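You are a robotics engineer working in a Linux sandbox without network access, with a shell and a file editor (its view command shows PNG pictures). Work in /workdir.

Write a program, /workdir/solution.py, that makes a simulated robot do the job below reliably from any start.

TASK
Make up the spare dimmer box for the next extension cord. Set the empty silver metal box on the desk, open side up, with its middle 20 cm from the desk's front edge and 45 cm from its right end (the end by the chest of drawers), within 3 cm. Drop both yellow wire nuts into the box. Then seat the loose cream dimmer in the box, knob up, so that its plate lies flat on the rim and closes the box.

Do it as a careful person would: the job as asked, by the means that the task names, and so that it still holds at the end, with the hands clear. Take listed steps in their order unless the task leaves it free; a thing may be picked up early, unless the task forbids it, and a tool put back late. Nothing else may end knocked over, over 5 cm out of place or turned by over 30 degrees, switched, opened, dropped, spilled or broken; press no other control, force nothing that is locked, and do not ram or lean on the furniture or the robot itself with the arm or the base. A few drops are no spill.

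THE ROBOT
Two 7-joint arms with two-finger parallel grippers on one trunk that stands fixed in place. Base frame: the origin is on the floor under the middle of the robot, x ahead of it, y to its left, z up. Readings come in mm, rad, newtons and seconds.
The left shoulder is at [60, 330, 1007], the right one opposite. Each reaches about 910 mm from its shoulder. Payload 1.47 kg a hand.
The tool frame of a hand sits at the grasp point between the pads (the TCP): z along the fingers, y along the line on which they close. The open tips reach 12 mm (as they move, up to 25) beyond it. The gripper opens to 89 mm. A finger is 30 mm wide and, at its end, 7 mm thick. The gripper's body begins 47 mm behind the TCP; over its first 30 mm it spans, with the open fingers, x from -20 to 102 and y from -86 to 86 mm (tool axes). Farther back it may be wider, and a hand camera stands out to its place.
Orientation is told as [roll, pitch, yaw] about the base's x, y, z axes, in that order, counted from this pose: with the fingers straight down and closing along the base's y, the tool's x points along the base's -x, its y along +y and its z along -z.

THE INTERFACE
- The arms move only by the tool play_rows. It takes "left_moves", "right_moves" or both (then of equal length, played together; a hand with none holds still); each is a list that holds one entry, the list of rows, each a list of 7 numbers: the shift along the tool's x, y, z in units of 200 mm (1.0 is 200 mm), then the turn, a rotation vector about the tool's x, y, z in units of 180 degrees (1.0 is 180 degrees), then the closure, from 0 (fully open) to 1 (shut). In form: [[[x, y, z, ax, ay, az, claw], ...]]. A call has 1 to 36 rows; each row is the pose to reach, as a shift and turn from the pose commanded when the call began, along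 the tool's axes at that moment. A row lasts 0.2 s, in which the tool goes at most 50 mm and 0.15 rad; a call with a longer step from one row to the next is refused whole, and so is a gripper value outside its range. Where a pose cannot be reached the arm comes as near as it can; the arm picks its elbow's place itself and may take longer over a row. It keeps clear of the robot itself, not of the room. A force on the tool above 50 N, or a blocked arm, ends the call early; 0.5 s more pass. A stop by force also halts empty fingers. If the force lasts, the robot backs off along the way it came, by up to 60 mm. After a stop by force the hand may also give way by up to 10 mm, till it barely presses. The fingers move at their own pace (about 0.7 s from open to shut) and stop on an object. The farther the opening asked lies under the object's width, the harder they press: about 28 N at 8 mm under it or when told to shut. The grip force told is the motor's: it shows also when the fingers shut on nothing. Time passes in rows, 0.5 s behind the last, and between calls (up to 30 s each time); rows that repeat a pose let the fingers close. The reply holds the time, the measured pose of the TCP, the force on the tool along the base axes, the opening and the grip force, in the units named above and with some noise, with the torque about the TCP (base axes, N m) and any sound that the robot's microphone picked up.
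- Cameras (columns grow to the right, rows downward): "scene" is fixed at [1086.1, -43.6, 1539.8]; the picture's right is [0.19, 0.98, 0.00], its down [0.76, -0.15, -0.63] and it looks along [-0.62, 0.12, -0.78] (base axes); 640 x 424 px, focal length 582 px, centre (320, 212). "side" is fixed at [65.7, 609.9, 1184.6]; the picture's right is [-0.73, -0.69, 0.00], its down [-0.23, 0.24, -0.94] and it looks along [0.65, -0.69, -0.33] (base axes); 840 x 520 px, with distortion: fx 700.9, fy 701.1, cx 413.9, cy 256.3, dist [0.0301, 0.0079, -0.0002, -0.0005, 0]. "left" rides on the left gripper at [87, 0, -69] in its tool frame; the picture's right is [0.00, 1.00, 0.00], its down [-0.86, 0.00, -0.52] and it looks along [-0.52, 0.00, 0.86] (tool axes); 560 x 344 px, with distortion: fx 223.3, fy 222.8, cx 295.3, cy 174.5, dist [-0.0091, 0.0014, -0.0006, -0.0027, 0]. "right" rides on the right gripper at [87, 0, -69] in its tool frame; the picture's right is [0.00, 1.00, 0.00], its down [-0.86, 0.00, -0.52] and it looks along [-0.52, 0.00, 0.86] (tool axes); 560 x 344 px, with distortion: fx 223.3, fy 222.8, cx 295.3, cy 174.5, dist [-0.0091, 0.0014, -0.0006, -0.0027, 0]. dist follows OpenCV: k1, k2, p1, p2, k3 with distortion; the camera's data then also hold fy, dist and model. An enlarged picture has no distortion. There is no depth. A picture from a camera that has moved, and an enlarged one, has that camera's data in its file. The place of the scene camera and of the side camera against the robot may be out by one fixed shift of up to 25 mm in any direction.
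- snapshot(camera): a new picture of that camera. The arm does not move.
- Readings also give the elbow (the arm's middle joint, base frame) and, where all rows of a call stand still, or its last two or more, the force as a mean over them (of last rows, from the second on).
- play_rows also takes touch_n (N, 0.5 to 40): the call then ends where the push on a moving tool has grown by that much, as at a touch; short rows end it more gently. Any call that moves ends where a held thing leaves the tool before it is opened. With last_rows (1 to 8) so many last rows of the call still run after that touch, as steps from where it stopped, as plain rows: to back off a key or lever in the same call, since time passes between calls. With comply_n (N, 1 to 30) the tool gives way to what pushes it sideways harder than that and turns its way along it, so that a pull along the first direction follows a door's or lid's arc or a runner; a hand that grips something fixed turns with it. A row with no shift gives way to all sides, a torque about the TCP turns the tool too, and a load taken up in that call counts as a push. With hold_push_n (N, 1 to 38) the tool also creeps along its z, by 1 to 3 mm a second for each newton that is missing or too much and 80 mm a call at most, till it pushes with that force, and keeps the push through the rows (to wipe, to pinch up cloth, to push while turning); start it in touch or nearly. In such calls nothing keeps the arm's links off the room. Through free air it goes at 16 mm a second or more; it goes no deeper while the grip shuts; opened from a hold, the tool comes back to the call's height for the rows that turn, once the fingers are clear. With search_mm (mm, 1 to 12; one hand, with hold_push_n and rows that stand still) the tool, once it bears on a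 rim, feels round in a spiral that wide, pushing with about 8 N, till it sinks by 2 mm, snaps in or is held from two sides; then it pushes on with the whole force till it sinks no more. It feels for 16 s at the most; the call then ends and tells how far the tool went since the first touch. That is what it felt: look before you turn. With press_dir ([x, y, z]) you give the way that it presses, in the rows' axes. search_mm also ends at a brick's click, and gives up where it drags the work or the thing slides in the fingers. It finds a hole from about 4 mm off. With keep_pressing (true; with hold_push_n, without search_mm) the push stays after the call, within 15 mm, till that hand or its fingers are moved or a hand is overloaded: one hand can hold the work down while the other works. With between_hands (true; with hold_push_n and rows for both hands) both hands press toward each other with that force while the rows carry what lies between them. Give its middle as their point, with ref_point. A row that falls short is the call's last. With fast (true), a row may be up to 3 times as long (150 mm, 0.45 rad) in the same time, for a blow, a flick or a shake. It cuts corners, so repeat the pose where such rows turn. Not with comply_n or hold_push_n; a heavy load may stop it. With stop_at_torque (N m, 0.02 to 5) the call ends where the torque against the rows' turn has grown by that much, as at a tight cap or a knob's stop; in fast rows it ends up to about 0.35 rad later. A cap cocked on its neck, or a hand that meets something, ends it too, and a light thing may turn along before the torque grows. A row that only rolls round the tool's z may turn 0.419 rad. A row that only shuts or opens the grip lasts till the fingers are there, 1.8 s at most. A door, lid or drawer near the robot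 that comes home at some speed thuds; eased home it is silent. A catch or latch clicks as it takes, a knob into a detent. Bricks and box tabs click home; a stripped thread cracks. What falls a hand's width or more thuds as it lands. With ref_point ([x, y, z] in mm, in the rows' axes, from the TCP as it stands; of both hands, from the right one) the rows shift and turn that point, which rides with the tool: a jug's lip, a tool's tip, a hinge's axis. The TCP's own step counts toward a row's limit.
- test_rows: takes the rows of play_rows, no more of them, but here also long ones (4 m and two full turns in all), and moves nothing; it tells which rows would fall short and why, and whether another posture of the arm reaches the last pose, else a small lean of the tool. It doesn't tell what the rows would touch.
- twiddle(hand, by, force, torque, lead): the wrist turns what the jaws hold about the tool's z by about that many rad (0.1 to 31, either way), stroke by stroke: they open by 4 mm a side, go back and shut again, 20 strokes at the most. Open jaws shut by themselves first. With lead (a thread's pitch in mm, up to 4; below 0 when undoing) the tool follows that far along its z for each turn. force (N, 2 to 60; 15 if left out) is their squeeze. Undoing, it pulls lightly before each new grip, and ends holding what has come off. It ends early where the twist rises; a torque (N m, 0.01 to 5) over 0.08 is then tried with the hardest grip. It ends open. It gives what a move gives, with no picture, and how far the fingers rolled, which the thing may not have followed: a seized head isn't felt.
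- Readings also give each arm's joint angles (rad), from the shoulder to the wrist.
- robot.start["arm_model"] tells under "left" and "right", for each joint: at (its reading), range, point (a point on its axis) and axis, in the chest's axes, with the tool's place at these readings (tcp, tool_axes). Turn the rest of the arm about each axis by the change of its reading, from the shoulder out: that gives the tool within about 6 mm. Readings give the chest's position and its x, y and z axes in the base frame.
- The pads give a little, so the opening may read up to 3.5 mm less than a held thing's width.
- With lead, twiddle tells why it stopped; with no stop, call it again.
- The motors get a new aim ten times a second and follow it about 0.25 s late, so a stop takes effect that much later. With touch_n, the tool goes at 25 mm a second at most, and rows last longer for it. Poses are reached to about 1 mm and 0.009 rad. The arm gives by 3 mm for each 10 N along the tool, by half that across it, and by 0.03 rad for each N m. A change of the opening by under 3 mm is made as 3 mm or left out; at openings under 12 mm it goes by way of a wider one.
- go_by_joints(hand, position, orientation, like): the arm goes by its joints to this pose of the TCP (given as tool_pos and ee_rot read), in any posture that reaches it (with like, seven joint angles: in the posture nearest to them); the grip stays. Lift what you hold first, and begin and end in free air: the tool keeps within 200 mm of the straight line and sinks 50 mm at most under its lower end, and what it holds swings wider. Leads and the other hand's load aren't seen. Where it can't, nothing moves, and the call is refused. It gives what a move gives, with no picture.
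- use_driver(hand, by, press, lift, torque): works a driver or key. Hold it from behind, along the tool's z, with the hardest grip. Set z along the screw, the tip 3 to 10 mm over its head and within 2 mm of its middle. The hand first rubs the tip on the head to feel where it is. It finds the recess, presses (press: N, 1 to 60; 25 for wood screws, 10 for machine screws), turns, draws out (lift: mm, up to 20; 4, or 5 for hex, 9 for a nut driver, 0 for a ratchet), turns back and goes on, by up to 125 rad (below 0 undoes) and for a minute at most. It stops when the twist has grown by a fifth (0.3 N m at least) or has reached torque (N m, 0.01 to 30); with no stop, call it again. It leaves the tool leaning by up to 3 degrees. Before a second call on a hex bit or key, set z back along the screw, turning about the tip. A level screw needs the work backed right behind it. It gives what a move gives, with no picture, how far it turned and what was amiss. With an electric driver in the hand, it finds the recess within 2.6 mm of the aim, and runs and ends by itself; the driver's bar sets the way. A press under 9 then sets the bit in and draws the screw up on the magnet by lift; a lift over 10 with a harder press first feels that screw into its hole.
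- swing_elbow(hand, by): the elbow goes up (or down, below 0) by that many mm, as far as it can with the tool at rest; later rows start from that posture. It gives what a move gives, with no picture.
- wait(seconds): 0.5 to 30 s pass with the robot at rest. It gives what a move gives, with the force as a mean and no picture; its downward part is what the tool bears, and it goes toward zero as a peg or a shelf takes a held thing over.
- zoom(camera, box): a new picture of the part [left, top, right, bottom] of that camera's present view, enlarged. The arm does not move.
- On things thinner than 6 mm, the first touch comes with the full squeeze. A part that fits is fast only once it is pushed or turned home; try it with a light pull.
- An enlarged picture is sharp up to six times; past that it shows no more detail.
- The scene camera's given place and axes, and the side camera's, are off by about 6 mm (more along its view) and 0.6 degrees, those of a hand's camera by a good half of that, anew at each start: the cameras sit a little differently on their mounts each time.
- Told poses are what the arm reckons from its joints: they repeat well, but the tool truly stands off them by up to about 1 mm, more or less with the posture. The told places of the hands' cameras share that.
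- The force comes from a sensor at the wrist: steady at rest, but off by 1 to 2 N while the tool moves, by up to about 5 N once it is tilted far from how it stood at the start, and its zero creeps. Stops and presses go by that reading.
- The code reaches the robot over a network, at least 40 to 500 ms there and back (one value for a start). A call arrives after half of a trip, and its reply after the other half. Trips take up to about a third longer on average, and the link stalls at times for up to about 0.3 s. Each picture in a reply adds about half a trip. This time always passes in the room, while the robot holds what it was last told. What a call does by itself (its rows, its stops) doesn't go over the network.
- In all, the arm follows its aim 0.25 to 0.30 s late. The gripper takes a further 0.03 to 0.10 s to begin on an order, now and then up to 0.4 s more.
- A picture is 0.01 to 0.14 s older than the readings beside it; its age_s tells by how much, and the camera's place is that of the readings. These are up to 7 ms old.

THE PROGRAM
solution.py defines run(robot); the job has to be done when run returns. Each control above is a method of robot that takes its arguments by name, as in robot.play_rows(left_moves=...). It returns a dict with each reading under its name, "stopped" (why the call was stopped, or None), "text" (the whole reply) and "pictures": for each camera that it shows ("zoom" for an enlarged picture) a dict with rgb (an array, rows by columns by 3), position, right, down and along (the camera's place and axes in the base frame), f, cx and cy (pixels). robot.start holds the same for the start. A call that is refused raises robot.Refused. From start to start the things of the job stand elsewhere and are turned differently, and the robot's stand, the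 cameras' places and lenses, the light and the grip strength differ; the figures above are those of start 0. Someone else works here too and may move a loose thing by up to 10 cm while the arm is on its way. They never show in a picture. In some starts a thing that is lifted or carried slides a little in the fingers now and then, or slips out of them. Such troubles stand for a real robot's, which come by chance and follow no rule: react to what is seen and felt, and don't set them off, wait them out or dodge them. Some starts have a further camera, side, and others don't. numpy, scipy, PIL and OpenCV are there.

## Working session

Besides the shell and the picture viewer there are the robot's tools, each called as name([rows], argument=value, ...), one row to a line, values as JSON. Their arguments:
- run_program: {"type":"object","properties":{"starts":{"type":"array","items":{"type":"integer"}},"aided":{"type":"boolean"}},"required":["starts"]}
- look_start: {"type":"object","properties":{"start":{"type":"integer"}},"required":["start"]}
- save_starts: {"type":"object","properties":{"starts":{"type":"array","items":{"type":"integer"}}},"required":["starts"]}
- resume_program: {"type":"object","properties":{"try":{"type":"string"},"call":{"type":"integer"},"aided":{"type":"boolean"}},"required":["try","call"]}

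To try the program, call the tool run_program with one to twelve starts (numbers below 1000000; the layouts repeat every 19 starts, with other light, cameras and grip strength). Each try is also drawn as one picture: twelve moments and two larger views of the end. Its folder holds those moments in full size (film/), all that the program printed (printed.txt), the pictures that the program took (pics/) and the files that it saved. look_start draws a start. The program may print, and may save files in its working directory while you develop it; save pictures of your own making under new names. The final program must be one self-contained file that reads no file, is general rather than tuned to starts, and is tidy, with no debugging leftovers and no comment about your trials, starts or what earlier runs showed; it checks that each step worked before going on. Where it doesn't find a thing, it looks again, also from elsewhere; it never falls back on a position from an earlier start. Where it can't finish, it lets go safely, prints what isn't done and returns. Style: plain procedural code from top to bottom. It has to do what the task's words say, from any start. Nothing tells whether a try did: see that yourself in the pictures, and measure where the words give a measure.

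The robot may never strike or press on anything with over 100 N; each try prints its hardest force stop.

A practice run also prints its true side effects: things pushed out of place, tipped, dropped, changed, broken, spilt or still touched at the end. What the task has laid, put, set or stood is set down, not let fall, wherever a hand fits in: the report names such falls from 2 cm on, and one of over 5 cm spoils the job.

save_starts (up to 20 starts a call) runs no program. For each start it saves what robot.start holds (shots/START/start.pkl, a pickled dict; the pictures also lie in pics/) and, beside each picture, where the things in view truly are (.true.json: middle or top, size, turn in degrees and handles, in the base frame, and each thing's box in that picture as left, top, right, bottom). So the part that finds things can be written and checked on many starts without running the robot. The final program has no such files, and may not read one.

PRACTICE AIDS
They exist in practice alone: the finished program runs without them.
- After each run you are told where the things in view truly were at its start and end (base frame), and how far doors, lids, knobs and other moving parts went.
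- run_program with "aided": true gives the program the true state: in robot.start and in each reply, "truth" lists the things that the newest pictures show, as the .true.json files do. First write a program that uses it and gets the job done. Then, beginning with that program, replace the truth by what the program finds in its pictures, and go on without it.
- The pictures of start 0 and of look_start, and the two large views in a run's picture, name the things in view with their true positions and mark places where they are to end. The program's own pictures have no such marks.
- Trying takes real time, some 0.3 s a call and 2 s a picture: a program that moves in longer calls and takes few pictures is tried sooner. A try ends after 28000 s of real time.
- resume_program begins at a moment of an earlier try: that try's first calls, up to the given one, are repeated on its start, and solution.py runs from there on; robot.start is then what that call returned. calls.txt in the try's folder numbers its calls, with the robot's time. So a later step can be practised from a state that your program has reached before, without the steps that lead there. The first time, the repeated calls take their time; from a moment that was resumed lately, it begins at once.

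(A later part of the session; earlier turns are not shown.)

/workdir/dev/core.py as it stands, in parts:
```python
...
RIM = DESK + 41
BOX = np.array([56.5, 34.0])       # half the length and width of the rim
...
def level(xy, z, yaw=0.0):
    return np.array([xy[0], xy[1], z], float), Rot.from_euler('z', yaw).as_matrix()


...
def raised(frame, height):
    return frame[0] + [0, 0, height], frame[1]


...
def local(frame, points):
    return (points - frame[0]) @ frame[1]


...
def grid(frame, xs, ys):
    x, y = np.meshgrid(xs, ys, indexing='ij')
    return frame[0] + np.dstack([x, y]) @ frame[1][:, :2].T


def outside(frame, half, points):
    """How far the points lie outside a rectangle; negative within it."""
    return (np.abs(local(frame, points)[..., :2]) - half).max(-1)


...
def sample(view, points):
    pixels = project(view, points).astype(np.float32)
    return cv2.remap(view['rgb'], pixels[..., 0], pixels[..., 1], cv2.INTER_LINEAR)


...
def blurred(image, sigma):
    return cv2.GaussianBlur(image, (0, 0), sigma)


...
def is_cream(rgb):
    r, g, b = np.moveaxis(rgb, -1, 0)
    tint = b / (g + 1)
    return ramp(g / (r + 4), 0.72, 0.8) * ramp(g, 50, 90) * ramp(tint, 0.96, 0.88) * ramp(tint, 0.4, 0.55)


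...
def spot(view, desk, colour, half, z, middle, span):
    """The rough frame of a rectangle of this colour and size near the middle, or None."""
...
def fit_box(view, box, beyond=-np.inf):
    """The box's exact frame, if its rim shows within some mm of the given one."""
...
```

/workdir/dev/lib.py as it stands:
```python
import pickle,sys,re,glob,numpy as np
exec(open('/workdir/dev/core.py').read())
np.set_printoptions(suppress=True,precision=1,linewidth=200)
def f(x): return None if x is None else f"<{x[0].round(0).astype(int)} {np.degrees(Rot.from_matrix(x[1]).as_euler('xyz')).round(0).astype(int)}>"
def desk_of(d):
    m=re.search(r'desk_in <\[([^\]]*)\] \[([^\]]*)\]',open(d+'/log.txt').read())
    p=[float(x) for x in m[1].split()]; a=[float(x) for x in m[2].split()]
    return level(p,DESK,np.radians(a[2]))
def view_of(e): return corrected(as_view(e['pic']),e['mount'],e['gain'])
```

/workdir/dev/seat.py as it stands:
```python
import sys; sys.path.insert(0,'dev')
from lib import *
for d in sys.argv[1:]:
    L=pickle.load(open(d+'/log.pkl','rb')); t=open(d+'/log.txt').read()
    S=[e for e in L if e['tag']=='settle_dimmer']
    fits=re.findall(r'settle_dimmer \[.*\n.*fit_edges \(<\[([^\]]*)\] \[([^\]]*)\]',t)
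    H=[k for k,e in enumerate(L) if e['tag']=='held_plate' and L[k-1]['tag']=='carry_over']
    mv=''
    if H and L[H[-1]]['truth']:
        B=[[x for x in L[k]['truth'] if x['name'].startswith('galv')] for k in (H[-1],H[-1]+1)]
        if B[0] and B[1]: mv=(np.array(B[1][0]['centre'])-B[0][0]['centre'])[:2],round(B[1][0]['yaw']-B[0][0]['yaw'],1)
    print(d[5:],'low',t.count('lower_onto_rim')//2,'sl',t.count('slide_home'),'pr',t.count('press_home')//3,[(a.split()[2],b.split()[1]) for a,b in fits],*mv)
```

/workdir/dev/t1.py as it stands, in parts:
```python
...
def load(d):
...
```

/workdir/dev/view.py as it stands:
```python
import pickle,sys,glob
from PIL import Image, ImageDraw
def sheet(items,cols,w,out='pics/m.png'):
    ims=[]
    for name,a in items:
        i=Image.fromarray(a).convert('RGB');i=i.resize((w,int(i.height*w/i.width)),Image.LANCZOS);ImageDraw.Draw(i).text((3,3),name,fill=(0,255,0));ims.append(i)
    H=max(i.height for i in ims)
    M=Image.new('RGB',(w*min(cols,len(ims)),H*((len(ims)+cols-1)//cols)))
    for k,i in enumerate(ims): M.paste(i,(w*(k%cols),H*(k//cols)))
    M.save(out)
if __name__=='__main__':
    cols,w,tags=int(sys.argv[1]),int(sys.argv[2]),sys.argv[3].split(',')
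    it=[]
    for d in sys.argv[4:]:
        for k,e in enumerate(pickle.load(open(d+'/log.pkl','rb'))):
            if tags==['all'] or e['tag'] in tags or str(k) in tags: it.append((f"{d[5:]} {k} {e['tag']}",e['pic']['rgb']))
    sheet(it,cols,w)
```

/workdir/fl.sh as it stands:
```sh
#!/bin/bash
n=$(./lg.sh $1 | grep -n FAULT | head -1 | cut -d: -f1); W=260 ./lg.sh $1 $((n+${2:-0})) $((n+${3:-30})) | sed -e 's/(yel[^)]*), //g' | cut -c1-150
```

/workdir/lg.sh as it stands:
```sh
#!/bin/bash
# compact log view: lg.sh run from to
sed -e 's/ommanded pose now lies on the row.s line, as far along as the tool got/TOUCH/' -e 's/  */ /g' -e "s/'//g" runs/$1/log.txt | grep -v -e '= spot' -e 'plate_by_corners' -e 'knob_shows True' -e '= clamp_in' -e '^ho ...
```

run_program(starts=[2014,2015,2016,2017,2018,2020,2022,2023], aided=true)

```text
start 2014: the program ran to its end; ended at 231 s after 126 calls; force stops 0; side effects: none; picture: runs/028_start2014/film.png
truly, at the start (base frame, mm): galvanized metal box middle [682.0, 225.0, 780.0], turned -90.0 degrees; desk front strip top [600.0, 450.0, 760.0], turned -90.0 degrees; yellow wire nut middle [677.0, 327.0, 769.0], turned -146.0 degrees; yellow wire nut middle [467.0, -262.0, 769.0], turned 0.0 degrees; cream dimmer middle [652.0, -223.0, 773.0], turned -171.0 degrees; cream dimmer knob middle [652.0, -223.0, 794.0], turned to 0.0 degrees (shut 0.0, open 300.0); clamp strap middle [682.0, 166.0, 785.0], slid to 0.1 (shut 2.0, open 0.0); spare dimmer lead middle [722.0, -201.0, 762.0]; spare dimmer lead middle [725.0, -222.0, 762.0]
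truly, at the end (base frame, mm): galvanized metal box middle [665.0, 32.0, 780.0], turned -1.0 degrees; desk front strip top [600.0, 450.0, 760.0], turned -90.0 degrees; yellow wire nut middle [689.0, 43.0, 772.0], turned -145.0 degrees; yellow wire nut middle [690.0, 21.0, 772.0], turned -4.0 degrees; cream dimmer middle [658.0, 34.0, 794.0], turned -3.0 degrees; second plate screw middle [617.0, 36.0, 807.0], turned to 0.0 degrees (shut 1080.0, open 0.0); cream dimmer knob middle [659.0, 34.0, 815.0], turned to -0.0 degrees (shut 0.0, open 300.0); spare dimmer lead middle [620.0, 50.0, 774.0]; spare dimmer lead middle [616.0, 19.0, 776.0]
truly, parts that move: cream dimmer knob turns from 0 (shut) to 300 (open) degrees: 0 at the start, 0 to 0 on the way, -0 at the end; clamp strap slides from 2 (shut) to 0 (open) mm: 0.1 at the start, 0.1 to 0.1 on the way, 0.1 at the end; first plate screw turns from 1080 (shut) to 0 (open) degrees: -0 at the start, -0 to -0 on the way, 0 at the end; second plate screw turns from 1080 (shut) to 0 (open) degrees: -0 at the start, -0 to -0 on the way, 0 at the end; near clamp screw turns from 720 (shut) to 0 (open) degrees: -0 at the start, -0 to -0 on the way, 0 at the end; far clamp screw turns from 720 (shut) to 0 (open) degrees: -0 at the start, -0 to -0 on the way, 0 at the end; wire stripper handle turns from 0 (shut) to 18 (open) degrees: 0 at the start, 0 to 0 on the way, 0 at the end; spinner wheel turns from 0 (shut) to 360 (open) degrees: -0 at the start, -0 to -0 on the way, -0 at the end
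Done: the box is in its place, with both wire nuts in it and the dimmer seated.

start 2015: the program ran to its end; ended at 158 s after 107 calls; force stops 0; side effects: none; picture: runs/028_start2015/film.png
truly, at the start (base frame, mm): galvanized metal box middle [570.0, 327.0, 780.0], turned -90.0 degrees; desk front strip top [550.0, 400.0, 760.0], turned -90.0 degrees; yellow wire nut middle [438.0, 42.0, 769.0], turned 113.0 degrees; yellow wire nut middle [565.0, 98.0, 769.0], turned -9.0 degrees; cream dimmer middle [635.0, -387.0, 773.0], turned -77.0 degrees; near clamp screw middle [559.0, 268.0, 787.0], turned to -0.0 degrees (shut 720.0, open 0.0); clamp strap middle [570.0, 268.0, 785.0], slid to 0.1 (shut 2.0, open 0.0); far clamp screw middle [582.0, 268.0, 787.0], turned to -0.0 degrees (shut 720.0, open 0.0); spare dimmer lead middle [609.0, -318.0, 762.0]; spare dimmer lead middle [629.0, -314.0, 762.0]; short screwdriver middle [740.0, -218.0, 769.0], turned -82.0 degrees; cream dimmer knob middle [635.0, -387.0, 794.0], turned to 0.0 degrees (shut 0.0, open 300.0); extension cord middle [770.0, 247.0, 764.0]; string light bundle middle [796.0, -12.0, 782.0], turned -78.0 degrees
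truly, at the end (base frame, mm): galvanized metal box middle [613.0, -16.0, 780.0], turned 0.0 degrees; desk front strip top [550.0, 400.0, 760.0], turned -90.0 degrees; yellow wire nut middle [637.0, -25.0, 772.0], turned 111.0 degrees; yellow wire nut middle [645.0, -6.0, 772.0], turned -13.0 degrees; cream dimmer middle [605.0, -16.0, 793.0], turned 0.0 degrees; second plate screw middle [564.0, -16.0, 806.0], turned to 0.0 degrees (shut 1080.0, open 0.0); cream dimmer knob middle [605.0, -16.0, 814.0], turned to 0.0 degrees (shut 0.0, open 300.0)
truly, parts that move: near clamp screw turns from 720 (shut) to 0 (open) degrees: -0 at the start, -0 to -0 on the way, 0 at the end; clamp strap slides from 2 (shut) to 0 (open) mm: 0.1 at the start, 0.1 to 0.1 on the way, 0.1 at the end; far clamp screw turns from 720 (shut) to 0 (open) degrees: -0 at the start, -0 to -0 on the way, 0 at the end; cream dimmer knob turns from 0 (shut) to 300 (open) degrees: 0 at the start, 0 to 0 on the way, 0 at the end; second plate screw turns from 1080 (shut) to 0 (open) degrees: -0 at the start, -0 to -0 on the way, 0 at the end; first plate screw turns from 1080 (shut) to 0 (open) degrees: -0 at the start, -0 to -0 on the way, 0 at the end; wire stripper handle turns from 0 (shut) to 18 (open) degrees: 0 at the start, 0 to 0 on the way, 0 at the end; spinner wheel turns from 0 (shut) to 360 (open) degrees: -0 at the start, -0 to -0 on the way, -0 at the end
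Done: the box is in its place, with both wire nuts in it and the dimmer seated.

start 2016: the program ran to its end; ended at 1437 s after 781 calls; force stops 0; side effects: none; picture: runs/028_start2016/film.png
truly, at the start (base frame, mm): galvanized metal box middle [700.0, 213.0, 780.0], turned -90.0 degrees; desk front strip top [600.0, 350.0, 760.0], turned -90.0 degrees; yellow wire nut middle [525.0, -26.0, 769.0], turned 124.0 degrees; yellow wire nut middle [479.0, -7.0, 769.0], turned -81.0 degrees; cream dimmer middle [620.0, -431.0, 773.0], turned 41.0 degrees; loyalty card middle [824.0, 664.0, 760.0], turned -101.0 degrees
truly, at the end (base frame, mm): galvanized metal box middle [666.0, -67.0, 780.0], turned -1.0 degrees; desk front strip top [600.0, 350.0, 760.0], turned -90.0 degrees; yellow wire nut middle [688.0, -76.0, 772.0], turned 124.0 degrees; yellow wire nut middle [688.0, -43.0, 772.0], turned 100.0 degrees; cream dimmer middle [659.0, -68.0, 794.0], turned 0.0 degrees; second plate screw middle [618.0, -67.0, 808.0], turned to 0.0 degrees (shut 1080.0, open 0.0); spare dimmer lead middle [597.0, -66.0, 794.0]; spare dimmer lead middle [628.0, -88.0, 784.0]; cream dimmer knob middle [659.0, -68.0, 815.0], turned to 0.0 degrees (shut 0.0, open 300.0)
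truly, parts that move: cream dimmer knob turns from 0 (shut) to 300 (open) degrees: 0 at the start, 0 to 0 on the way, 0 at the end; second plate screw turns from 1080 (shut) to 0 (open) degrees: -0 at the start, -0 to -0 on the way, 0 at the end; near clamp screw turns from 720 (shut) to 0 (open) degrees: -0 at the start, -0 to -0 on the way, 0 at the end; clamp strap slides from 2 (shut) to 0 (open) mm: 0.1 at the start, 0.1 to 0.1 on the way, 0.1 at the end; first plate screw turns from 1080 (shut) to 0 (open) degrees: -0 at the start, -0 to -0 on the way, 0 at the end; far clamp screw turns from 720 (shut) to 0 (open) degrees: -0 at the start, -0 to -0 on the way, 0 at the end; wire stripper handle turns from 0 (shut) to 18 (open) degrees: 0 at the start, 0 to 0 on the way, 0 at the end
Done: the box is in its place, with both wire nuts in it and the dimmer seated.

start 2017: the program ran to its end; ended at 252 s after 157 calls; force stops 0; side effects: none; picture: runs/028_start2017/film.png
truly, at the start (base frame, mm): galvanized metal box middle [563.0, 323.0, 780.0], turned -90.0 degrees; desk front strip top [550.0, 450.0, 760.0], turned -90.0 degrees; yellow wire nut middle [667.0, 139.0, 769.0], turned -48.0 degrees; yellow wire nut middle [447.0, -249.0, 769.0], turned 70.0 degrees; cream dimmer middle [650.0, -321.0, 773.0], turned 97.0 degrees; first plate screw middle [645.0, -280.0, 786.0], turned to -0.0 degrees (shut 1080.0, open 0.0); cream dimmer knob middle [650.0, -321.0, 794.0], turned to 0.0 degrees (shut 0.0, open 300.0); second plate screw middle [655.0, -362.0, 786.0], turned to -0.0 degrees (shut 1080.0, open 0.0); short screwdriver middle [740.0, -168.0, 769.0], turned -82.0 degrees; near clamp screw middle [552.0, 264.0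, 787.0], turned to -0.0 degrees (shut 720.0, open 0.0); spare dimmer lead middle [648.0, -395.0, 762.0]; clamp strap middle [563.0, 264.0, 785.0], slid to 0.1 (shut 2.0, open 0.0); far clamp screw middle [575.0, 264.0, 787.0], turned to -0.0 degrees (shut 720.0, open 0.0); spare dimmer lead middle [669.0, -392.0, 762.0]; electrical tape roll middle [760.0, -340.0, 769.0], turned -90.0 degrees
truly, at the end (base frame, mm): galvanized metal box middle [609.0, 33.0, 780.0], turned -4.0 degrees; desk front strip top [550.0, 450.0, 760.0], turned -90.0 degrees; yellow wire nut middle [639.0, 41.0, 772.0], turned -75.0 degrees; yellow wire nut middle [632.0, 22.0, 772.0], turned 70.0 degrees; cream dimmer middle [602.0, 33.0, 793.0], turned -5.0 degrees; second plate screw middle [561.0, 36.0, 806.0], turned to 0.0 degrees (shut 1080.0, open 0.0); cream dimmer knob middle [602.0, 33.0, 814.0], turned to 0.0 degrees (shut 0.0, open 300.0); spare dimmer lead middle [558.0, 48.0, 776.0]
truly, parts that move: first plate screw turns from 1080 (shut) to 0 (open) degrees: -0 at the start, -0 to 0.2 on the way, 0.2 at the end; cream dimmer knob turns from 0 (shut) to 300 (open) degrees: 0 at the start, 0 to 0 on the way, 0 at the end; second plate screw turns from 1080 (shut) to 0 (open) degrees: -0 at the start, -0 to -0 on the way, 0 at the end; near clamp screw turns from 720 (shut) to 0 (open) degrees: -0 at the start, -0 to -0 on the way, 0 at the end; clamp strap slides from 2 (shut) to 0 (open) mm: 0.1 at the start, 0.1 to 0.1 on the way, 0.1 at the end; far clamp screw turns from 720 (shut) to 0 (open) degrees: -0 at the start, -0 to -0 on the way, 0 at the end; wire stripper handle turns from 0 (shut) to 18 (open) degrees: 0 at the start, 0 to 0 on the way, 0 at the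 end
Done: the box is in its place, with both wire nuts in it and the dimmer seated.

start 2018: the program ran to its end; ended at 181 s after 124 calls; force stops 0; side effects: none; picture: runs/028_start2018/film.png
truly, at the start (base frame, mm): galvanized metal box middle [640.0, 383.0, 780.0], turned -90.0 degrees; desk front strip top [600.0, 350.0, 760.0], turned -90.0 degrees; yellow wire nut middle [517.0, -41.0, 769.0], turned 115.0 degrees; yellow wire nut middle [504.0, -3.0, 769.0], turned -40.0 degrees; cream dimmer middle [657.0, -375.0, 773.0], turned 6.0 degrees; near clamp screw middle [629.0, 324.0, 787.0], turned to -0.0 degrees (shut 720.0, open 0.0); clamp strap middle [640.0, 324.0, 785.0], slid to 0.1 (shut 2.0, open 0.0); far clamp screw middle [652.0, 324.0, 787.0], turned to -0.0 degrees (shut 720.0, open 0.0); spare dimmer lead middle [583.0, -373.0, 762.0]; spare dimmer lead middle [586.0, -394.0, 762.0]; cream dimmer knob middle [657.0, -375.0, 794.0], turned to 0.0 degrees (shut 0.0, open 300.0); extension cord middle [820.0, 197.0, 764.0]; short screwdriver middle [790.0, -268.0, 769.0], turned -82.0 degrees
truly, at the end (base frame, mm): galvanized metal box middle [668.0, -68.0, 780.0], turned 1.0 degrees; desk front strip top [600.0, 350.0, 760.0], turned -90.0 degrees; yellow wire nut middle [693.0, -77.0, 772.0], turned 114.0 degrees; yellow wire nut middle [692.0, -56.0, 772.0], turned -22.0 degrees; cream dimmer middle [661.0, -69.0, 793.0], turned 2.0 degrees; second plate screw middle [619.0, -70.0, 806.0], turned to -0.0 degrees (shut 1080.0, open 0.0); cream dimmer knob middle [661.0, -69.0, 814.0], turned to 0.0 degrees (shut 0.0, open 300.0); spare dimmer lead middle [630.0, -89.0, 772.0]
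truly, parts that move: near clamp screw turns from 720 (shut) to 0 (open) degrees: -0 at the start, -0 to -0 on the way, 0 at the end; clamp strap slides from 2 (shut) to 0 (open) mm: 0.1 at the start, 0.1 to 0.1 on the way, 0.1 at the end; far clamp screw turns from 720 (shut) to 0 (open) degrees: -0 at the start, -0 to -0 on the way, 0 at the end; cream dimmer knob turns from 0 (shut) to 300 (open) degrees: 0 at the start, 0 to 0 on the way, 0 at the end; second plate screw turns from 1080 (shut) to 0 (open) degrees: -0 at the start, -0 to -0 on the way, -0 at the end; first plate screw turns from 1080 (shut) to 0 (open) degrees: -0 at the start, -0 to -0 on the way, -0 at the end; near clamp screw turns from 720 (shut) to 0 (open) degrees: -0 at the start, -0 to -0 on the way, 0 at the end; near clamp screw turns from 720 (shut) to 0 (open) degrees: 0 at the start, 0 to 0 on the way, 0 at the end
Done: the box is in its place, with both wire nuts in it and the dimmer seated.

start 2020: the program ran to its end; ended at 240 s after 149 calls; force stops 0; side effects: none; picture: runs/028_start2020/film.png
truly, at the start (base frame, mm): galvanized metal box middle [705.0, 344.0, 780.0], turned -90.0 degrees; desk front strip top [600.0, 350.0, 760.0], turned -90.0 degrees; yellow wire nut middle [502.0, 261.0, 769.0], turned 18.0 degrees; yellow wire nut middle [550.0, -39.0, 769.0], turned 43.0 degrees; cream dimmer middle [604.0, -220.0, 773.0], turned -41.0 degrees; second plate screw middle [572.0, -193.0, 786.0], turned to -0.0 degrees (shut 1080.0, open 0.0); spare dimmer lead middle [542.0, -181.0, 762.0]; spare dimmer lead middle [556.0, -165.0, 762.0]; cream dimmer knob middle [604.0, -220.0, 794.0], turned to 0.0 degrees (shut 0.0, open 300.0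); first plate screw middle [635.0, -247.0, 786.0], turned to -0.0 degrees (shut 1080.0, open 0.0); short screwdriver middle [790.0, -268.0, 769.0], turned -82.0 degrees
truly, at the end (base frame, mm): galvanized metal box middle [665.0, -69.0, 780.0], turned 1.0 degrees; desk front strip top [600.0, 350.0, 760.0], turned -90.0 degrees; yellow wire nut middle [689.0, -57.0, 772.0], turned 19.0 degrees; yellow wire nut middle [689.0, -78.0, 772.0], turned 44.0 degrees; cream dimmer middle [658.0, -70.0, 793.0], turned 1.0 degrees; second plate screw middle [616.0, -70.0, 806.0], turned to 0.0 degrees (shut 1080.0, open 0.0); cream dimmer knob middle [658.0, -70.0, 814.0], turned to 0.0 degrees (shut 0.0, open 300.0); spare dimmer lead middle [628.0, -90.0, 772.0]
truly, parts that move: second plate screw turns from 1080 (shut) to 0 (open) degrees: -0 at the start, -0 to -0 on the way, 0 at the end; cream dimmer knob turns from 0 (shut) to 300 (open) degrees: 0 at the start, 0 to 0 on the way, 0 at the end; first plate screw turns from 1080 (shut) to 0 (open) degrees: -0 at the start, -0 to -0 on the way, 0 at the end; near clamp screw turns from 720 (shut) to 0 (open) degrees: -0 at the start, -0 to -0 on the way, 0 at the end; clamp strap slides from 2 (shut) to 0 (open) mm: 0.1 at the start, 0.1 to 0.1 on the way, 0.1 at the end; far clamp screw turns from 720 (shut) to 0 (open) degrees: -0 at the start, -0 to -0 on the way, 0 at the end; near clamp screw turns from 720 (shut) to 0 (open) degrees: -0 at the start, -0 to -0 on the way, -0 at the end; near clamp screw turns from 720 (shut) to 0 (open) degrees: 0 at the start, 0 to 0 on the way, 0 at the end
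Done: the box is in its place, with both wire nuts in it and the dimmer seated.

start 2022: the program ran to its end; ended at 206 s after 144 calls; force stops 0; side effects: none; picture: runs/028_start2022/film.png
truly, at the start (base frame, mm): galvanized metal box middle [655.0, 365.0, 780.0], turned -90.0 degrees; desk front strip top [600.0, 350.0, 760.0], turned -90.0 degrees; yellow wire nut middle [493.0, 258.0, 769.0], turned 133.0 degrees; yellow wire nut middle [470.0, -170.0, 769.0], turned 26.0 degrees; cream dimmer middle [669.0, -278.0, 773.0], turned -4.0 degrees; spare dimmer lead middle [597.0, -263.0, 762.0]; second plate screw middle [628.0, -275.0, 786.0], turned to -0.0 degrees (shut 1080.0, open 0.0); spare dimmer lead middle [596.0, -284.0, 762.0]; cream dimmer knob middle [669.0, -278.0, 794.0], turned to 0.0 degrees (shut 0.0, open 300.0); first plate screw middle [710.0, -281.0, 786.0], turned to -0.0 degrees (shut 1080.0, open 0.0); short screwdriver middle [790.0, -268.0, 769.0], turned -82.0 degrees
truly, at the end (base frame, mm): galvanized metal box middle [667.0, -66.0, 780.0], turned -3.0 degrees; desk front strip top [600.0, 350.0, 760.0], turned -90.0 degrees; yellow wire nut middle [693.0, -56.0, 772.0], turned 130.0 degrees; yellow wire nut middle [690.0, -75.0, 772.0], turned 16.0 degrees; cream dimmer middle [660.0, -66.0, 793.0], turned -3.0 degrees; second plate screw middle [619.0, -64.0, 806.0], turned to 0.0 degrees (shut 1080.0, open 0.0); cream dimmer knob middle [660.0, -66.0, 814.0], turned to 0.0 degrees (shut 0.0, open 300.0); spare dimmer lead middle [637.0, -88.0, 772.0]
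truly, parts that move: second plate screw turns from 1080 (shut) to 0 (open) degrees: -0 at the start, -0 to -0 on the way, 0 at the end; cream dimmer knob turns from 0 (shut) to 300 (open) degrees: 0 at the start, 0 to 0 on the way, 0 at the end; first plate screw turns from 1080 (shut) to 0 (open) degrees: -0 at the start, -0 to -0 on the way, 0 at the end; near clamp screw turns from 720 (shut) to 0 (open) degrees: -0 at the start, -0 to -0 on the way, 0 at the end; clamp strap slides from 2 (shut) to 0 (open) mm: 0.1 at the start, 0.1 to 0.1 on the way, 0.1 at the end; far clamp screw turns from 720 (shut) to 0 (open) degrees: -0 at the start, -0 to -0 on the way, 0 at the end; white dimmer knob turns from 0 (shut) to 300 (open) degrees: 0 at the start, 0 to 0 on the way, 0 at the end; wire stripper handle turns from 0 (shut) to 18 (open) degrees: 0 at the start, 0 to 0 on the way, 0 at the end
Done: the box is in its place, with both wire nuts in it and the dimmer seated.

start 2023: the program ran to its end; ended at 176 s after 119 calls; force stops 0; side effects: none; picture: runs/028_start2023/film.png
truly, at the start (base frame, mm): galvanized metal box middle [657.0, 190.0, 780.0], turned -90.0 degrees; desk front strip top [600.0, 400.0, 760.0], turned -90.0 degrees; yellow wire nut middle [522.0, 144.0, 769.0], turned 19.0 degrees; yellow wire nut middle [472.0, -330.0, 769.0], turned -7.0 degrees; cream dimmer middle [582.0, -389.0, 773.0], turned -27.0 degrees; spare dimmer lead middle [522.0, -347.0, 762.0]; spare dimmer lead middle [512.0, -365.0, 762.0]; cream dimmer knob middle [582.0, -389.0, 794.0], turned to 0.0 degrees (shut 0.0, open 300.0); clamp strap middle [657.0, 131.0, 785.0], slid to 0.1 (shut 2.0, open 0.0)
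truly, at the end (base frame, mm): galvanized metal box middle [663.0, -20.0, 780.0], turned -1.0 degrees; desk front strip top [600.0, 400.0, 760.0], turned -90.0 degrees; yellow wire nut middle [688.0, -9.0, 772.0], turned 11.0 degrees; yellow wire nut middle [687.0, -30.0, 772.0], turned -13.0 degrees; cream dimmer middle [656.0, -20.0, 793.0], turned -1.0 degrees; second plate screw middle [615.0, -19.0, 806.0], turned to -0.0 degrees (shut 1080.0, open 0.0)
truly, parts that move: cream dimmer knob turns from 0 (shut) to 300 (open) degrees: 0 at the start, 0 to 0 on the way, 0 at the end; clamp strap slides from 2 (shut) to 0 (open) mm: 0.1 at the start, 0.1 to 0.1 on the way, 0.1 at the end; second plate screw turns from 1080 (shut) to 0 (open) degrees: -0 at the start, -0 to -0 on the way, -0 at the end; first plate screw turns from 1080 (shut) to 0 (open) degrees: -0 at the start, -0 to -0 on the way, 0 at the end; near clamp screw turns from 720 (shut) to 0 (open) degrees: -0 at the start, -0 to -0 on the way, 0 at the end; far clamp screw turns from 720 (shut) to 0 (open) degrees: -0 at the start, -0 to -0 on the way, 0 at the end
Done: the box is in its place, with both wire nuts in it and the dimmer seated.
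```

```bash
cd /workdir && python3 dev/seat.py runs/028_* | tr -d "'" | cut -c1-330; for r in 2014 2016; do echo == $r; W=300 ./lg.sh 028_start$r | sed -n '/FAULT/,$p' | sed -e 's/(yel[^)]*), //g' -e 's/ Q .*//' | grep -e 'LOOK.*settle' -e 'leads_stick_out True' -e '^[0-9]* square_up' -e '= lift_off' | sed -e 's/square_up.*/square_up/' | cut -c1-120 | head -16; done; python3 dev/view.py 5 340 settle_dimmer runs/028_start2016
```

```text
028_start2014 low 5 sl 3 pr 1 [(805., -0.2), (804.3, 0.8)] [0. 0.] 0.0
028_start2015 low 5 sl 1 pr 0 [(803.1, -0.2)] [0. 0.] 0.0
028_start2016 low 25 sl 29 pr 2 [(805.2, -0.4), (805.2, -0.4), (805., -0.3), (805.3, -0.4), (804.6, 0.8), (805., 0.9), (804.9, 1.), (805.5, -0.5), (805.1, -0.4), (805.1, -0.5), (805., -0.7), (805., -0.5), (804.7, 0.9), (804.6, 0.9), (804.5, 0.8)] [0. 0.] 0.0
028_start2017 low 5 sl 3 pr 1 [(805.2, -0.), (804.3, 0.8), (803.2, -0.3)] [0. 0.] 0.0
028_start2018 low 5 sl 3 pr 0 [(802.3, -0.2)] [0. 0.] 0.0
028_start2020 low 5 sl 0 pr 0 [(803., -0.2)] [0. 0.] 0.0
028_start2022 low 5 sl 3 pr 1 [(806.3, -0.4), (805.1, 0.8), (804.5, -0.1)] [0. 0.] 0.0
028_start2023 low 5 sl 3 pr 1 [(803., -0.1), (803., -0.2)] [0. 0.] 0.0
== 2014
164  LOOK 38 settle_dimmer [(gal, [665, 32, 780], -1, 0), (cre, [658, 32, 795], -3, 0)]
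175  LOOK 39 settle_dimmer [(gal, [665, 32, 780], -1, 0), (cre, [658, 34, 794], -3, 1)]
== 2016
252  LOOK 51 settle_dimmer [(gal, [665, -65, 780], 4, 0), (cre, [654, -66, 795], 5, 3)]
255  = leads_stick_out True
275  = lift_off None
351  LOOK 68 settle_dimmer [(gal, [665, -66, 780], 3, 0), (cre, [654, -67, 795], 4, 3)]
354  = leads_stick_out True
374  = lift_off None
428  LOOK 81 settle_dimmer [(gal, [667, -66, 780], 4, 0), (cre, [657, -67, 795], 4, 3)]
431  = leads_stick_out True
451  = lift_off None
506  LOOK 94 settle_dimmer [(gal, [669, -66, 780], 4, 0), (cre, [660, -67, 795], 4, 3)]
509  = leads_stick_out True
529  = lift_off None
583  LOOK 107 settle_dimmer [(gal, [670, -67, 780], 5, 0), (cre, [662, -68, 794], 5, 1)]
586  = leads_stick_out True
606  = lift_off None
715  LOOK 131 settle_dimmer [(gal, [668, -66, 780], 5, 0), (cre, [661, -66, 794], 4, 1)]
```

```bash
cd /workdir && python3 - <<'E'
import sys; sys.path.insert(0,'dev')
from lib import *
from view import sheet
L=pickle.load(open('runs/028_start2016/log.pkl','rb'))
print([(k,e['tag'][:9]) for k,e in enumerate(L) if 25<k<70])
ks=[k for k,e in enumerate(L) if e['tag']=='settle_dimmer']; print(ks)
it=[(f"{k} {L[k]['tag']}",L[k]['pic']['rgb'][:,130:430]) for k in [28,30,44,51,52,53,54,57,ks[1],ks[4],ks[7],ks[-1]]]
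sheet(it,6,290)
for k in range(26,70):
    T=L[k]['truth']; D=[t for t in T if t['name']=='cream dimmer']
    if D and D[0]['tilt']<5:
        fr=level(D[0]['centre'],D[0]['centre'][2],np.radians(D[0]['yaw']))
        l=[(local(fr,np.array(t['centre'])).round().astype(int).tolist()) for t in T if 'lead' in t['name']]
        if l and k in (28,30,35,42,43,44,45,51,54,57,60,61,62,68): print(k,L[k]['tag'],l)
print([t for t in L[28]['truth'] if 'lead' in t['name']])
E
```

```text
[(26, 'inspect_d'), (27, 'inspect_b'), (28, 'pick_dimm'), (29, 'carry_ove'), (30, 'held_plat'), (31, 'inspect_d'), (32, 'inspect_d'), (33, 'pick_dimm'), (34, 'inspect_d'), (35, 'inspect_d'), (36, 'pick_dimm'), (37, 'inspect_d'), (38, 'inspect_b'), (39, 'surveys'), (40, 'inspect_d'), (41, 'inspect_b'), (42, 'pick_dimm'), (43, 'carry_ove'), (44, 'held_plat'), (45, 'held_plat'), (46, 'held_plat'), (47, 'held_plat'), (48, 'held_plat'), (49, 'held_plat'), (50, 'held_plat'), (51, 'settle_di'), (52, 'inspect_d'), (53, 'pick_dimm'), (54, 'inspect_d'), (55, 'inspect_b'), (56, 'surveys'), (57, 'inspect_d'), (58, 'inspect_b'), (59, 'pick_dimm'), (60, 'carry_ove'), (61, 'held_plat'), (62, 'held_plat'), (63, 'held_plat'), (64, 'held_plat'), (65, 'held_plat'), (66, 'held_plat'), (67, 'held_plat'), (68, 'settle_di'), (69, 'inspect_d')]
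[51, 68, 81, 94, 107, 131, 144, 159, 172, 185, 202, 226, 227, 228, 229]
28 pick_dimmer [[-73, -11, -11], [-73, 10, -11]]
30 held_plate [[-71, 10, -21], [-71, -11, -21]]
35 inspect_dimmer [[-53, -4, -20], [-36, -19, -23]]
42 pick_dimmer [[-33, -14, -11], [-63, -1, -9]]
43 carry_over [[-33, -16, -25], [-60, 0, -25]]
44 held_plate [[-51, -15, -26], [-60, 1, -25]]
45 held_plate [[-30, -21, -17], [-63, 1, -17]]
51 settle_dimmer [[-60, -2, -3], [-31, -21, -11]]
54 inspect_dimmer [[-62, -1, -2], [-33, -25, -9]]
57 inspect_dimmer [[-62, -1, -2], [-33, -25, -9]]
60 carry_over [[-34, -24, -18], [-63, -1, -3]]
61 held_plate [[-34, -26, -16], [-62, -1, -3]]
62 held_plate [[-30, -21, -16], [-62, -1, -4]]
68 settle_dimmer [[-60, -1, -2], [-31, -21, -11]]
[{'name': 'spare dimmer lead', 'centre': [572.0, -487.0, 762.0], 'corners': [[608.0, -452.0, 767.0], [608.0, -452.0, 767.0], [536.0, -522.0, 761.0], [536.0, -522.0, 761.0]], 'top_z': 767.0}, {'name': 'spare dimmer lead', 'centre': [558.0, -471.0, 762.0], 'corners': [[597.0, -440.0, 767.0], [597.0, -440.0, 767.0], [519.0, -502.0, 761.0], [519.0, -502.0, 761.0]], 'top_z': 767.0}]
```

View /workdir/pics/m.png

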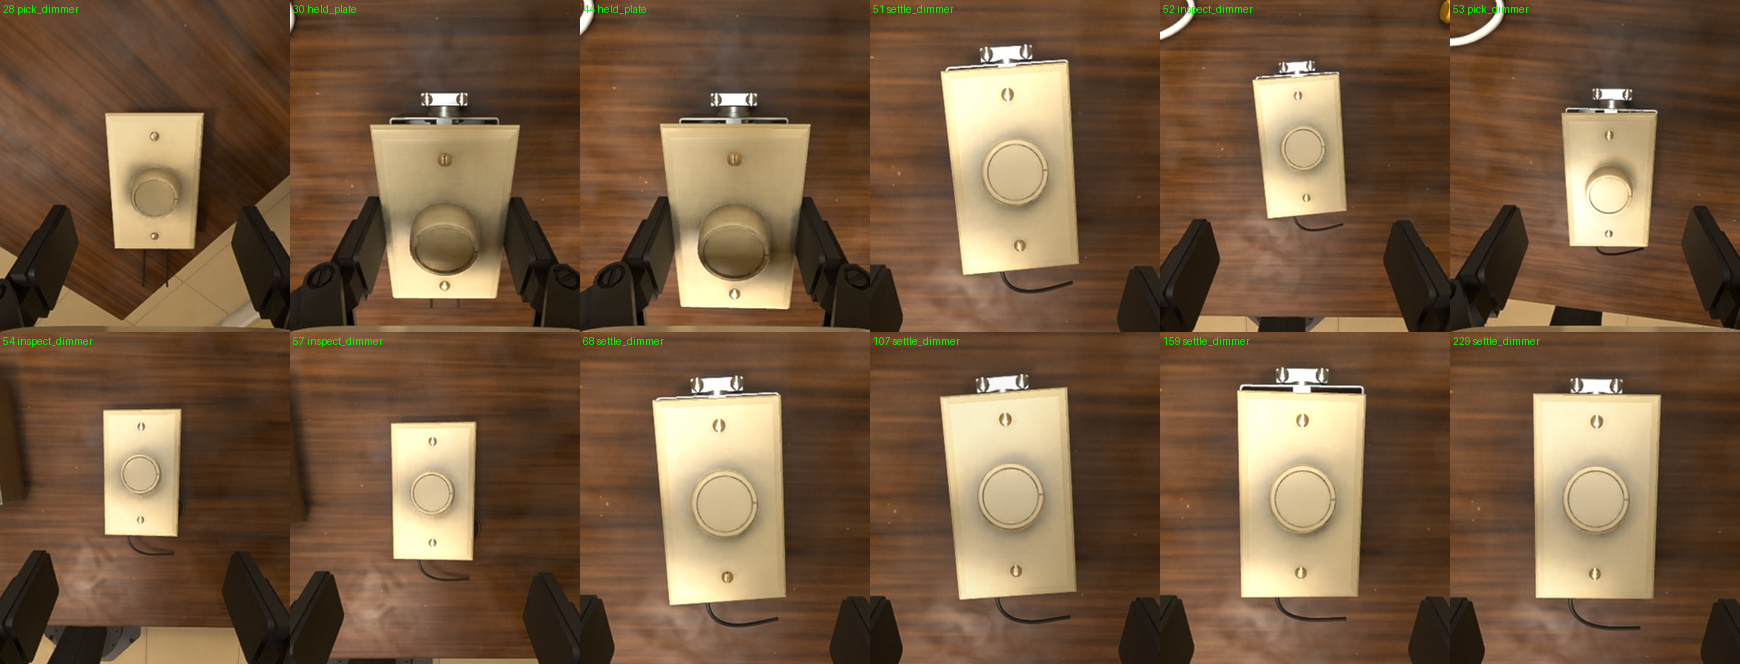

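```bash
cd /workdir && cat > /tmp/a.py <<'E'
import sys; sys.path.insert(0,'dev')
from lib import *
from view import sheet
def parts(view,bare,box,grow=1.2,m=4):
    area = grid(raised(box, -25), np.arange(-88, 64, 0.5), np.arange(-60, 60, 0.5))
    before, after = (blurred(sample(one, area), 1.5) for one in (bare, view))
    other = (before[..., 0] < 45) | (is_cream(before) > 0.5)
    ring = (outside(box, BOX * grow, area) > m) & (cv2.dilate(other.astype(np.uint8), np.ones((9, 9))) == 0)
    lights = np.log(after[..., 0] + 8), np.log((after[..., 0] + 8) / (before[..., 0] + 8))
    darks = [cv2.morphologyEx(light, cv2.MORPH_BLACKHAT, np.ones((13, 13))) > 0.3 for light in lights]
    return before,after,ring,darks
it=[]
for d in sorted(glob.glob('runs/028_start2016')):
    L=pickle.load(open(d+'/log.pkl','rb')); desk=desk_of(d); o=[]
    for k,e in enumerate(L):
        if e['tag']=='inspect_box': b=e
        if e['tag']=='settle_dimmer':
            bare=view_of(b); box=fit_box(bare,spot(bare,desk,is_steel,BOX,RIM,bare['camera'][0],(130,150)))
            be,af,ring,dk=parts(view_of(e),bare,box)
            o.append((k,np.sum(dk[0]&dk[1]&ring)/4))
            if k in (51,159,226,229):
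                it+=[(str(k),np.clip(be*1.5,0,255).astype(np.uint8)),('',np.clip(af*1.5,0,255).astype(np.uint8)),('',(np.dstack([dk[0],dk[1],ring])*255).astype(np.uint8))]
    print(d,o)
sheet(it,6,240)
E
python3 /tmp/a.py
```

```text
runs/028_start2016 [(51, np.float64(133.25)), (68, np.float64(109.5)), (81, np.float64(142.75)), (94, np.float64(127.25)), (107, np.float64(139.75)), (131, np.float64(129.25)), (144, np.float64(134.0)), (159, np.float64(135.25)), (172, np.float64(134.0)), (185, np.float64(135.75)), (202, np.float64(140.25)), (226, np.float64(6.0)), (227, np.float64(3.25)), (228, np.float64(3.75)), (229, np.float64(2.5))]
```

View /workdir/pics/m.png

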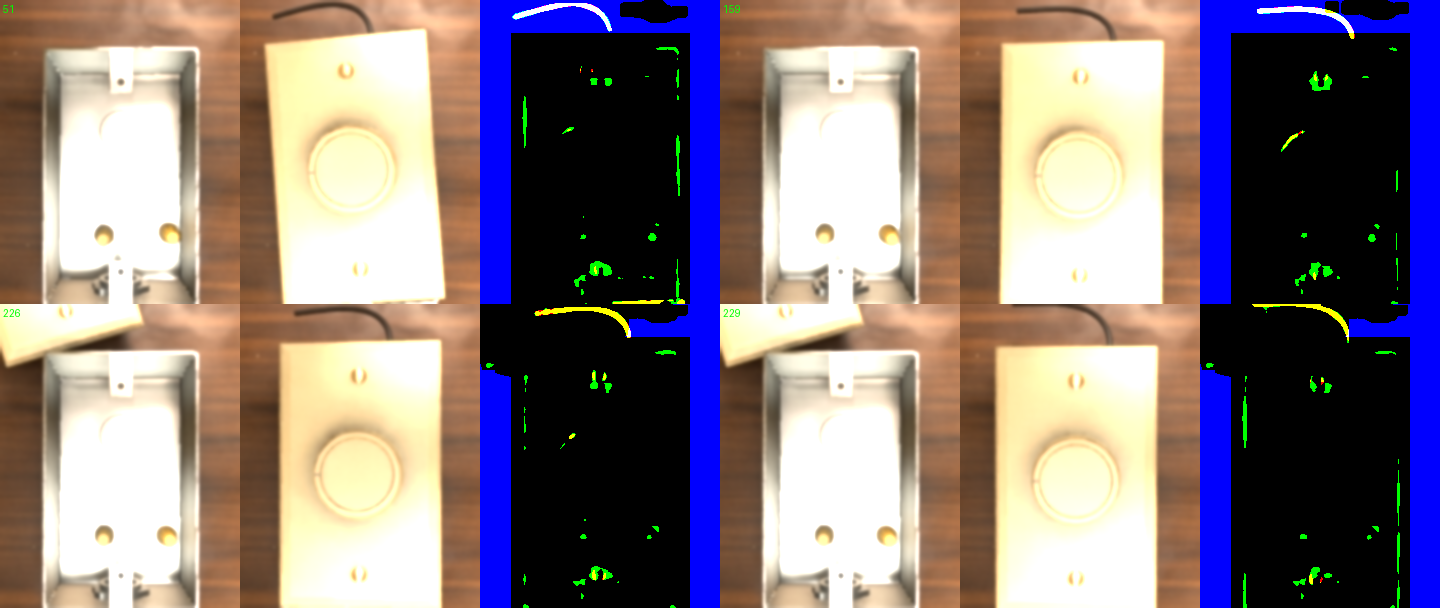

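```bash
cd /workdir && cat > /tmp/a.py <<'E'
import sys; sys.path.insert(0,'dev')
from lib import *
def parts(view,bare,box):
    area = grid(raised(box, -25), np.arange(-92, 64, 0.5), np.arange(-60, 60, 0.5))
    before, after = (blurred(sample(one, area), 1.5) for one in (bare, view))
    o=[]
    for other in ((before[..., 0] < 45) | (is_cream(before) > 0.5), before[..., 0] < 45, before[...,0]<-1):
        ring = (outside(box, BOX * 1.2, area) > 4) & (cv2.dilate(other.astype(np.uint8), np.ones((9, 9))) == 0)
        lights = np.log(after[..., 0] + 8), np.log((after[..., 0] + 8) / (before[..., 0] + 8))
        darks = [cv2.morphologyEx(light, cv2.MORPH_BLACKHAT, np.ones((13, 13))) > 0.3 for light in lights]
        o.append(np.sum(darks[0]&darks[1]&ring)/4)
    return o+[np.sum(darks[0]&ring)/4]
n=0
for d in sorted(glob.glob('runs/01[5-9]*')+glob.glob('runs/02[15-9]*')):
    try: L=pickle.load(open(d+'/log.pkl','rb')); desk=desk_of(d)
    except Exception: continue
    for k,e in enumerate(L):
        if e['tag']=='inspect_box': b=e
        if e['tag']=='settle_dimmer':
            bare=view_of(b); box=fit_box(bare,spot(bare,desk,is_steel,BOX,RIM,bare['camera'][0],(130,150)))
            o=parts(view_of(e),bare,box); n+=1
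            if max(o)>1 and min(o)<100: print(d,k,np.array(o))
print(n)
E
python3 /tmp/a.py; cat dev/res.py; grep -n "zoom" runs/028_start2016/calls.txt | sed -n '56p;39p'
```

```text
runs/018_start0 26 [85.5 85.5 85.5 94. ]
runs/018_start11 35 [47.  62.8 62.8 62.8]
runs/018_start15 42 [ 0.  36.  62.  70.2]
runs/018_start16 30 [0.8 0.8 0.8 1.8]
runs/018_start17 26 [4.5 4.5 4.5 6.8]
runs/018_start4 26 [35.2 35.2 35.2 45.2]
runs/018_start5 26 [26.2 26.2 26.2 30.2]
runs/018_start6 26 [2.5 2.5 2.5 2.8]
runs/018_start9 27 [ 99.5  99.5  99.5 100.8]
runs/019_start1 26 [6.5 6.5 6.5 8.8]
runs/019_start1 35 [0. 0. 0. 4.]
runs/019_start1 44 [ 0.  0.  0. 24.]
runs/019_start1 57 [ 0.   4.8  4.8 33.5]
runs/019_start16 26 [2.2 2.2 2.2 2.5]
runs/019_start17 30 [8.2 8.2 8.2 9. ]
runs/019_start6 26 [1.5 1.5 1.5 1.8]
runs/025_start17 39 [45.2 45.2 45.2 47.8]
runs/025_start9 40 [62.8 62.8 62.8 73.8]
runs/028_start2016 226 [  6.  151.5 151.5 158. ]
runs/028_start2016 227 [  3.2 149.5 149.5 158. ]
runs/028_start2016 228 [  3.8 151.8 151.8 157.8]
runs/028_start2016 229 [  2.5 149.2 149.2 153.2]
runs/028_start2017 40 [2.5 2.5 2.5 2.5]
119

def mkarms(robot, mounts, gains, gaps):
    arms = []
    for (name, side), m, g, gap in zip((('left', 1), ('right', -1)), mounts, gains, gaps):
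        arm = {'robot': robot, 'name': name, 'side': side, 'reply': robot.wait(seconds=0.5), 'gap': gap,
               'mount': np.array(m), 'gain': np.array(g), 'lens': as_view(robot.snapshot(camera=name)['pictures'][name])}
        arm['lens tool'] = tool(arm)
        arms.append(arm)
    return arms
132:132 235.6 s zoom
188:188 328.5 s zoom
```

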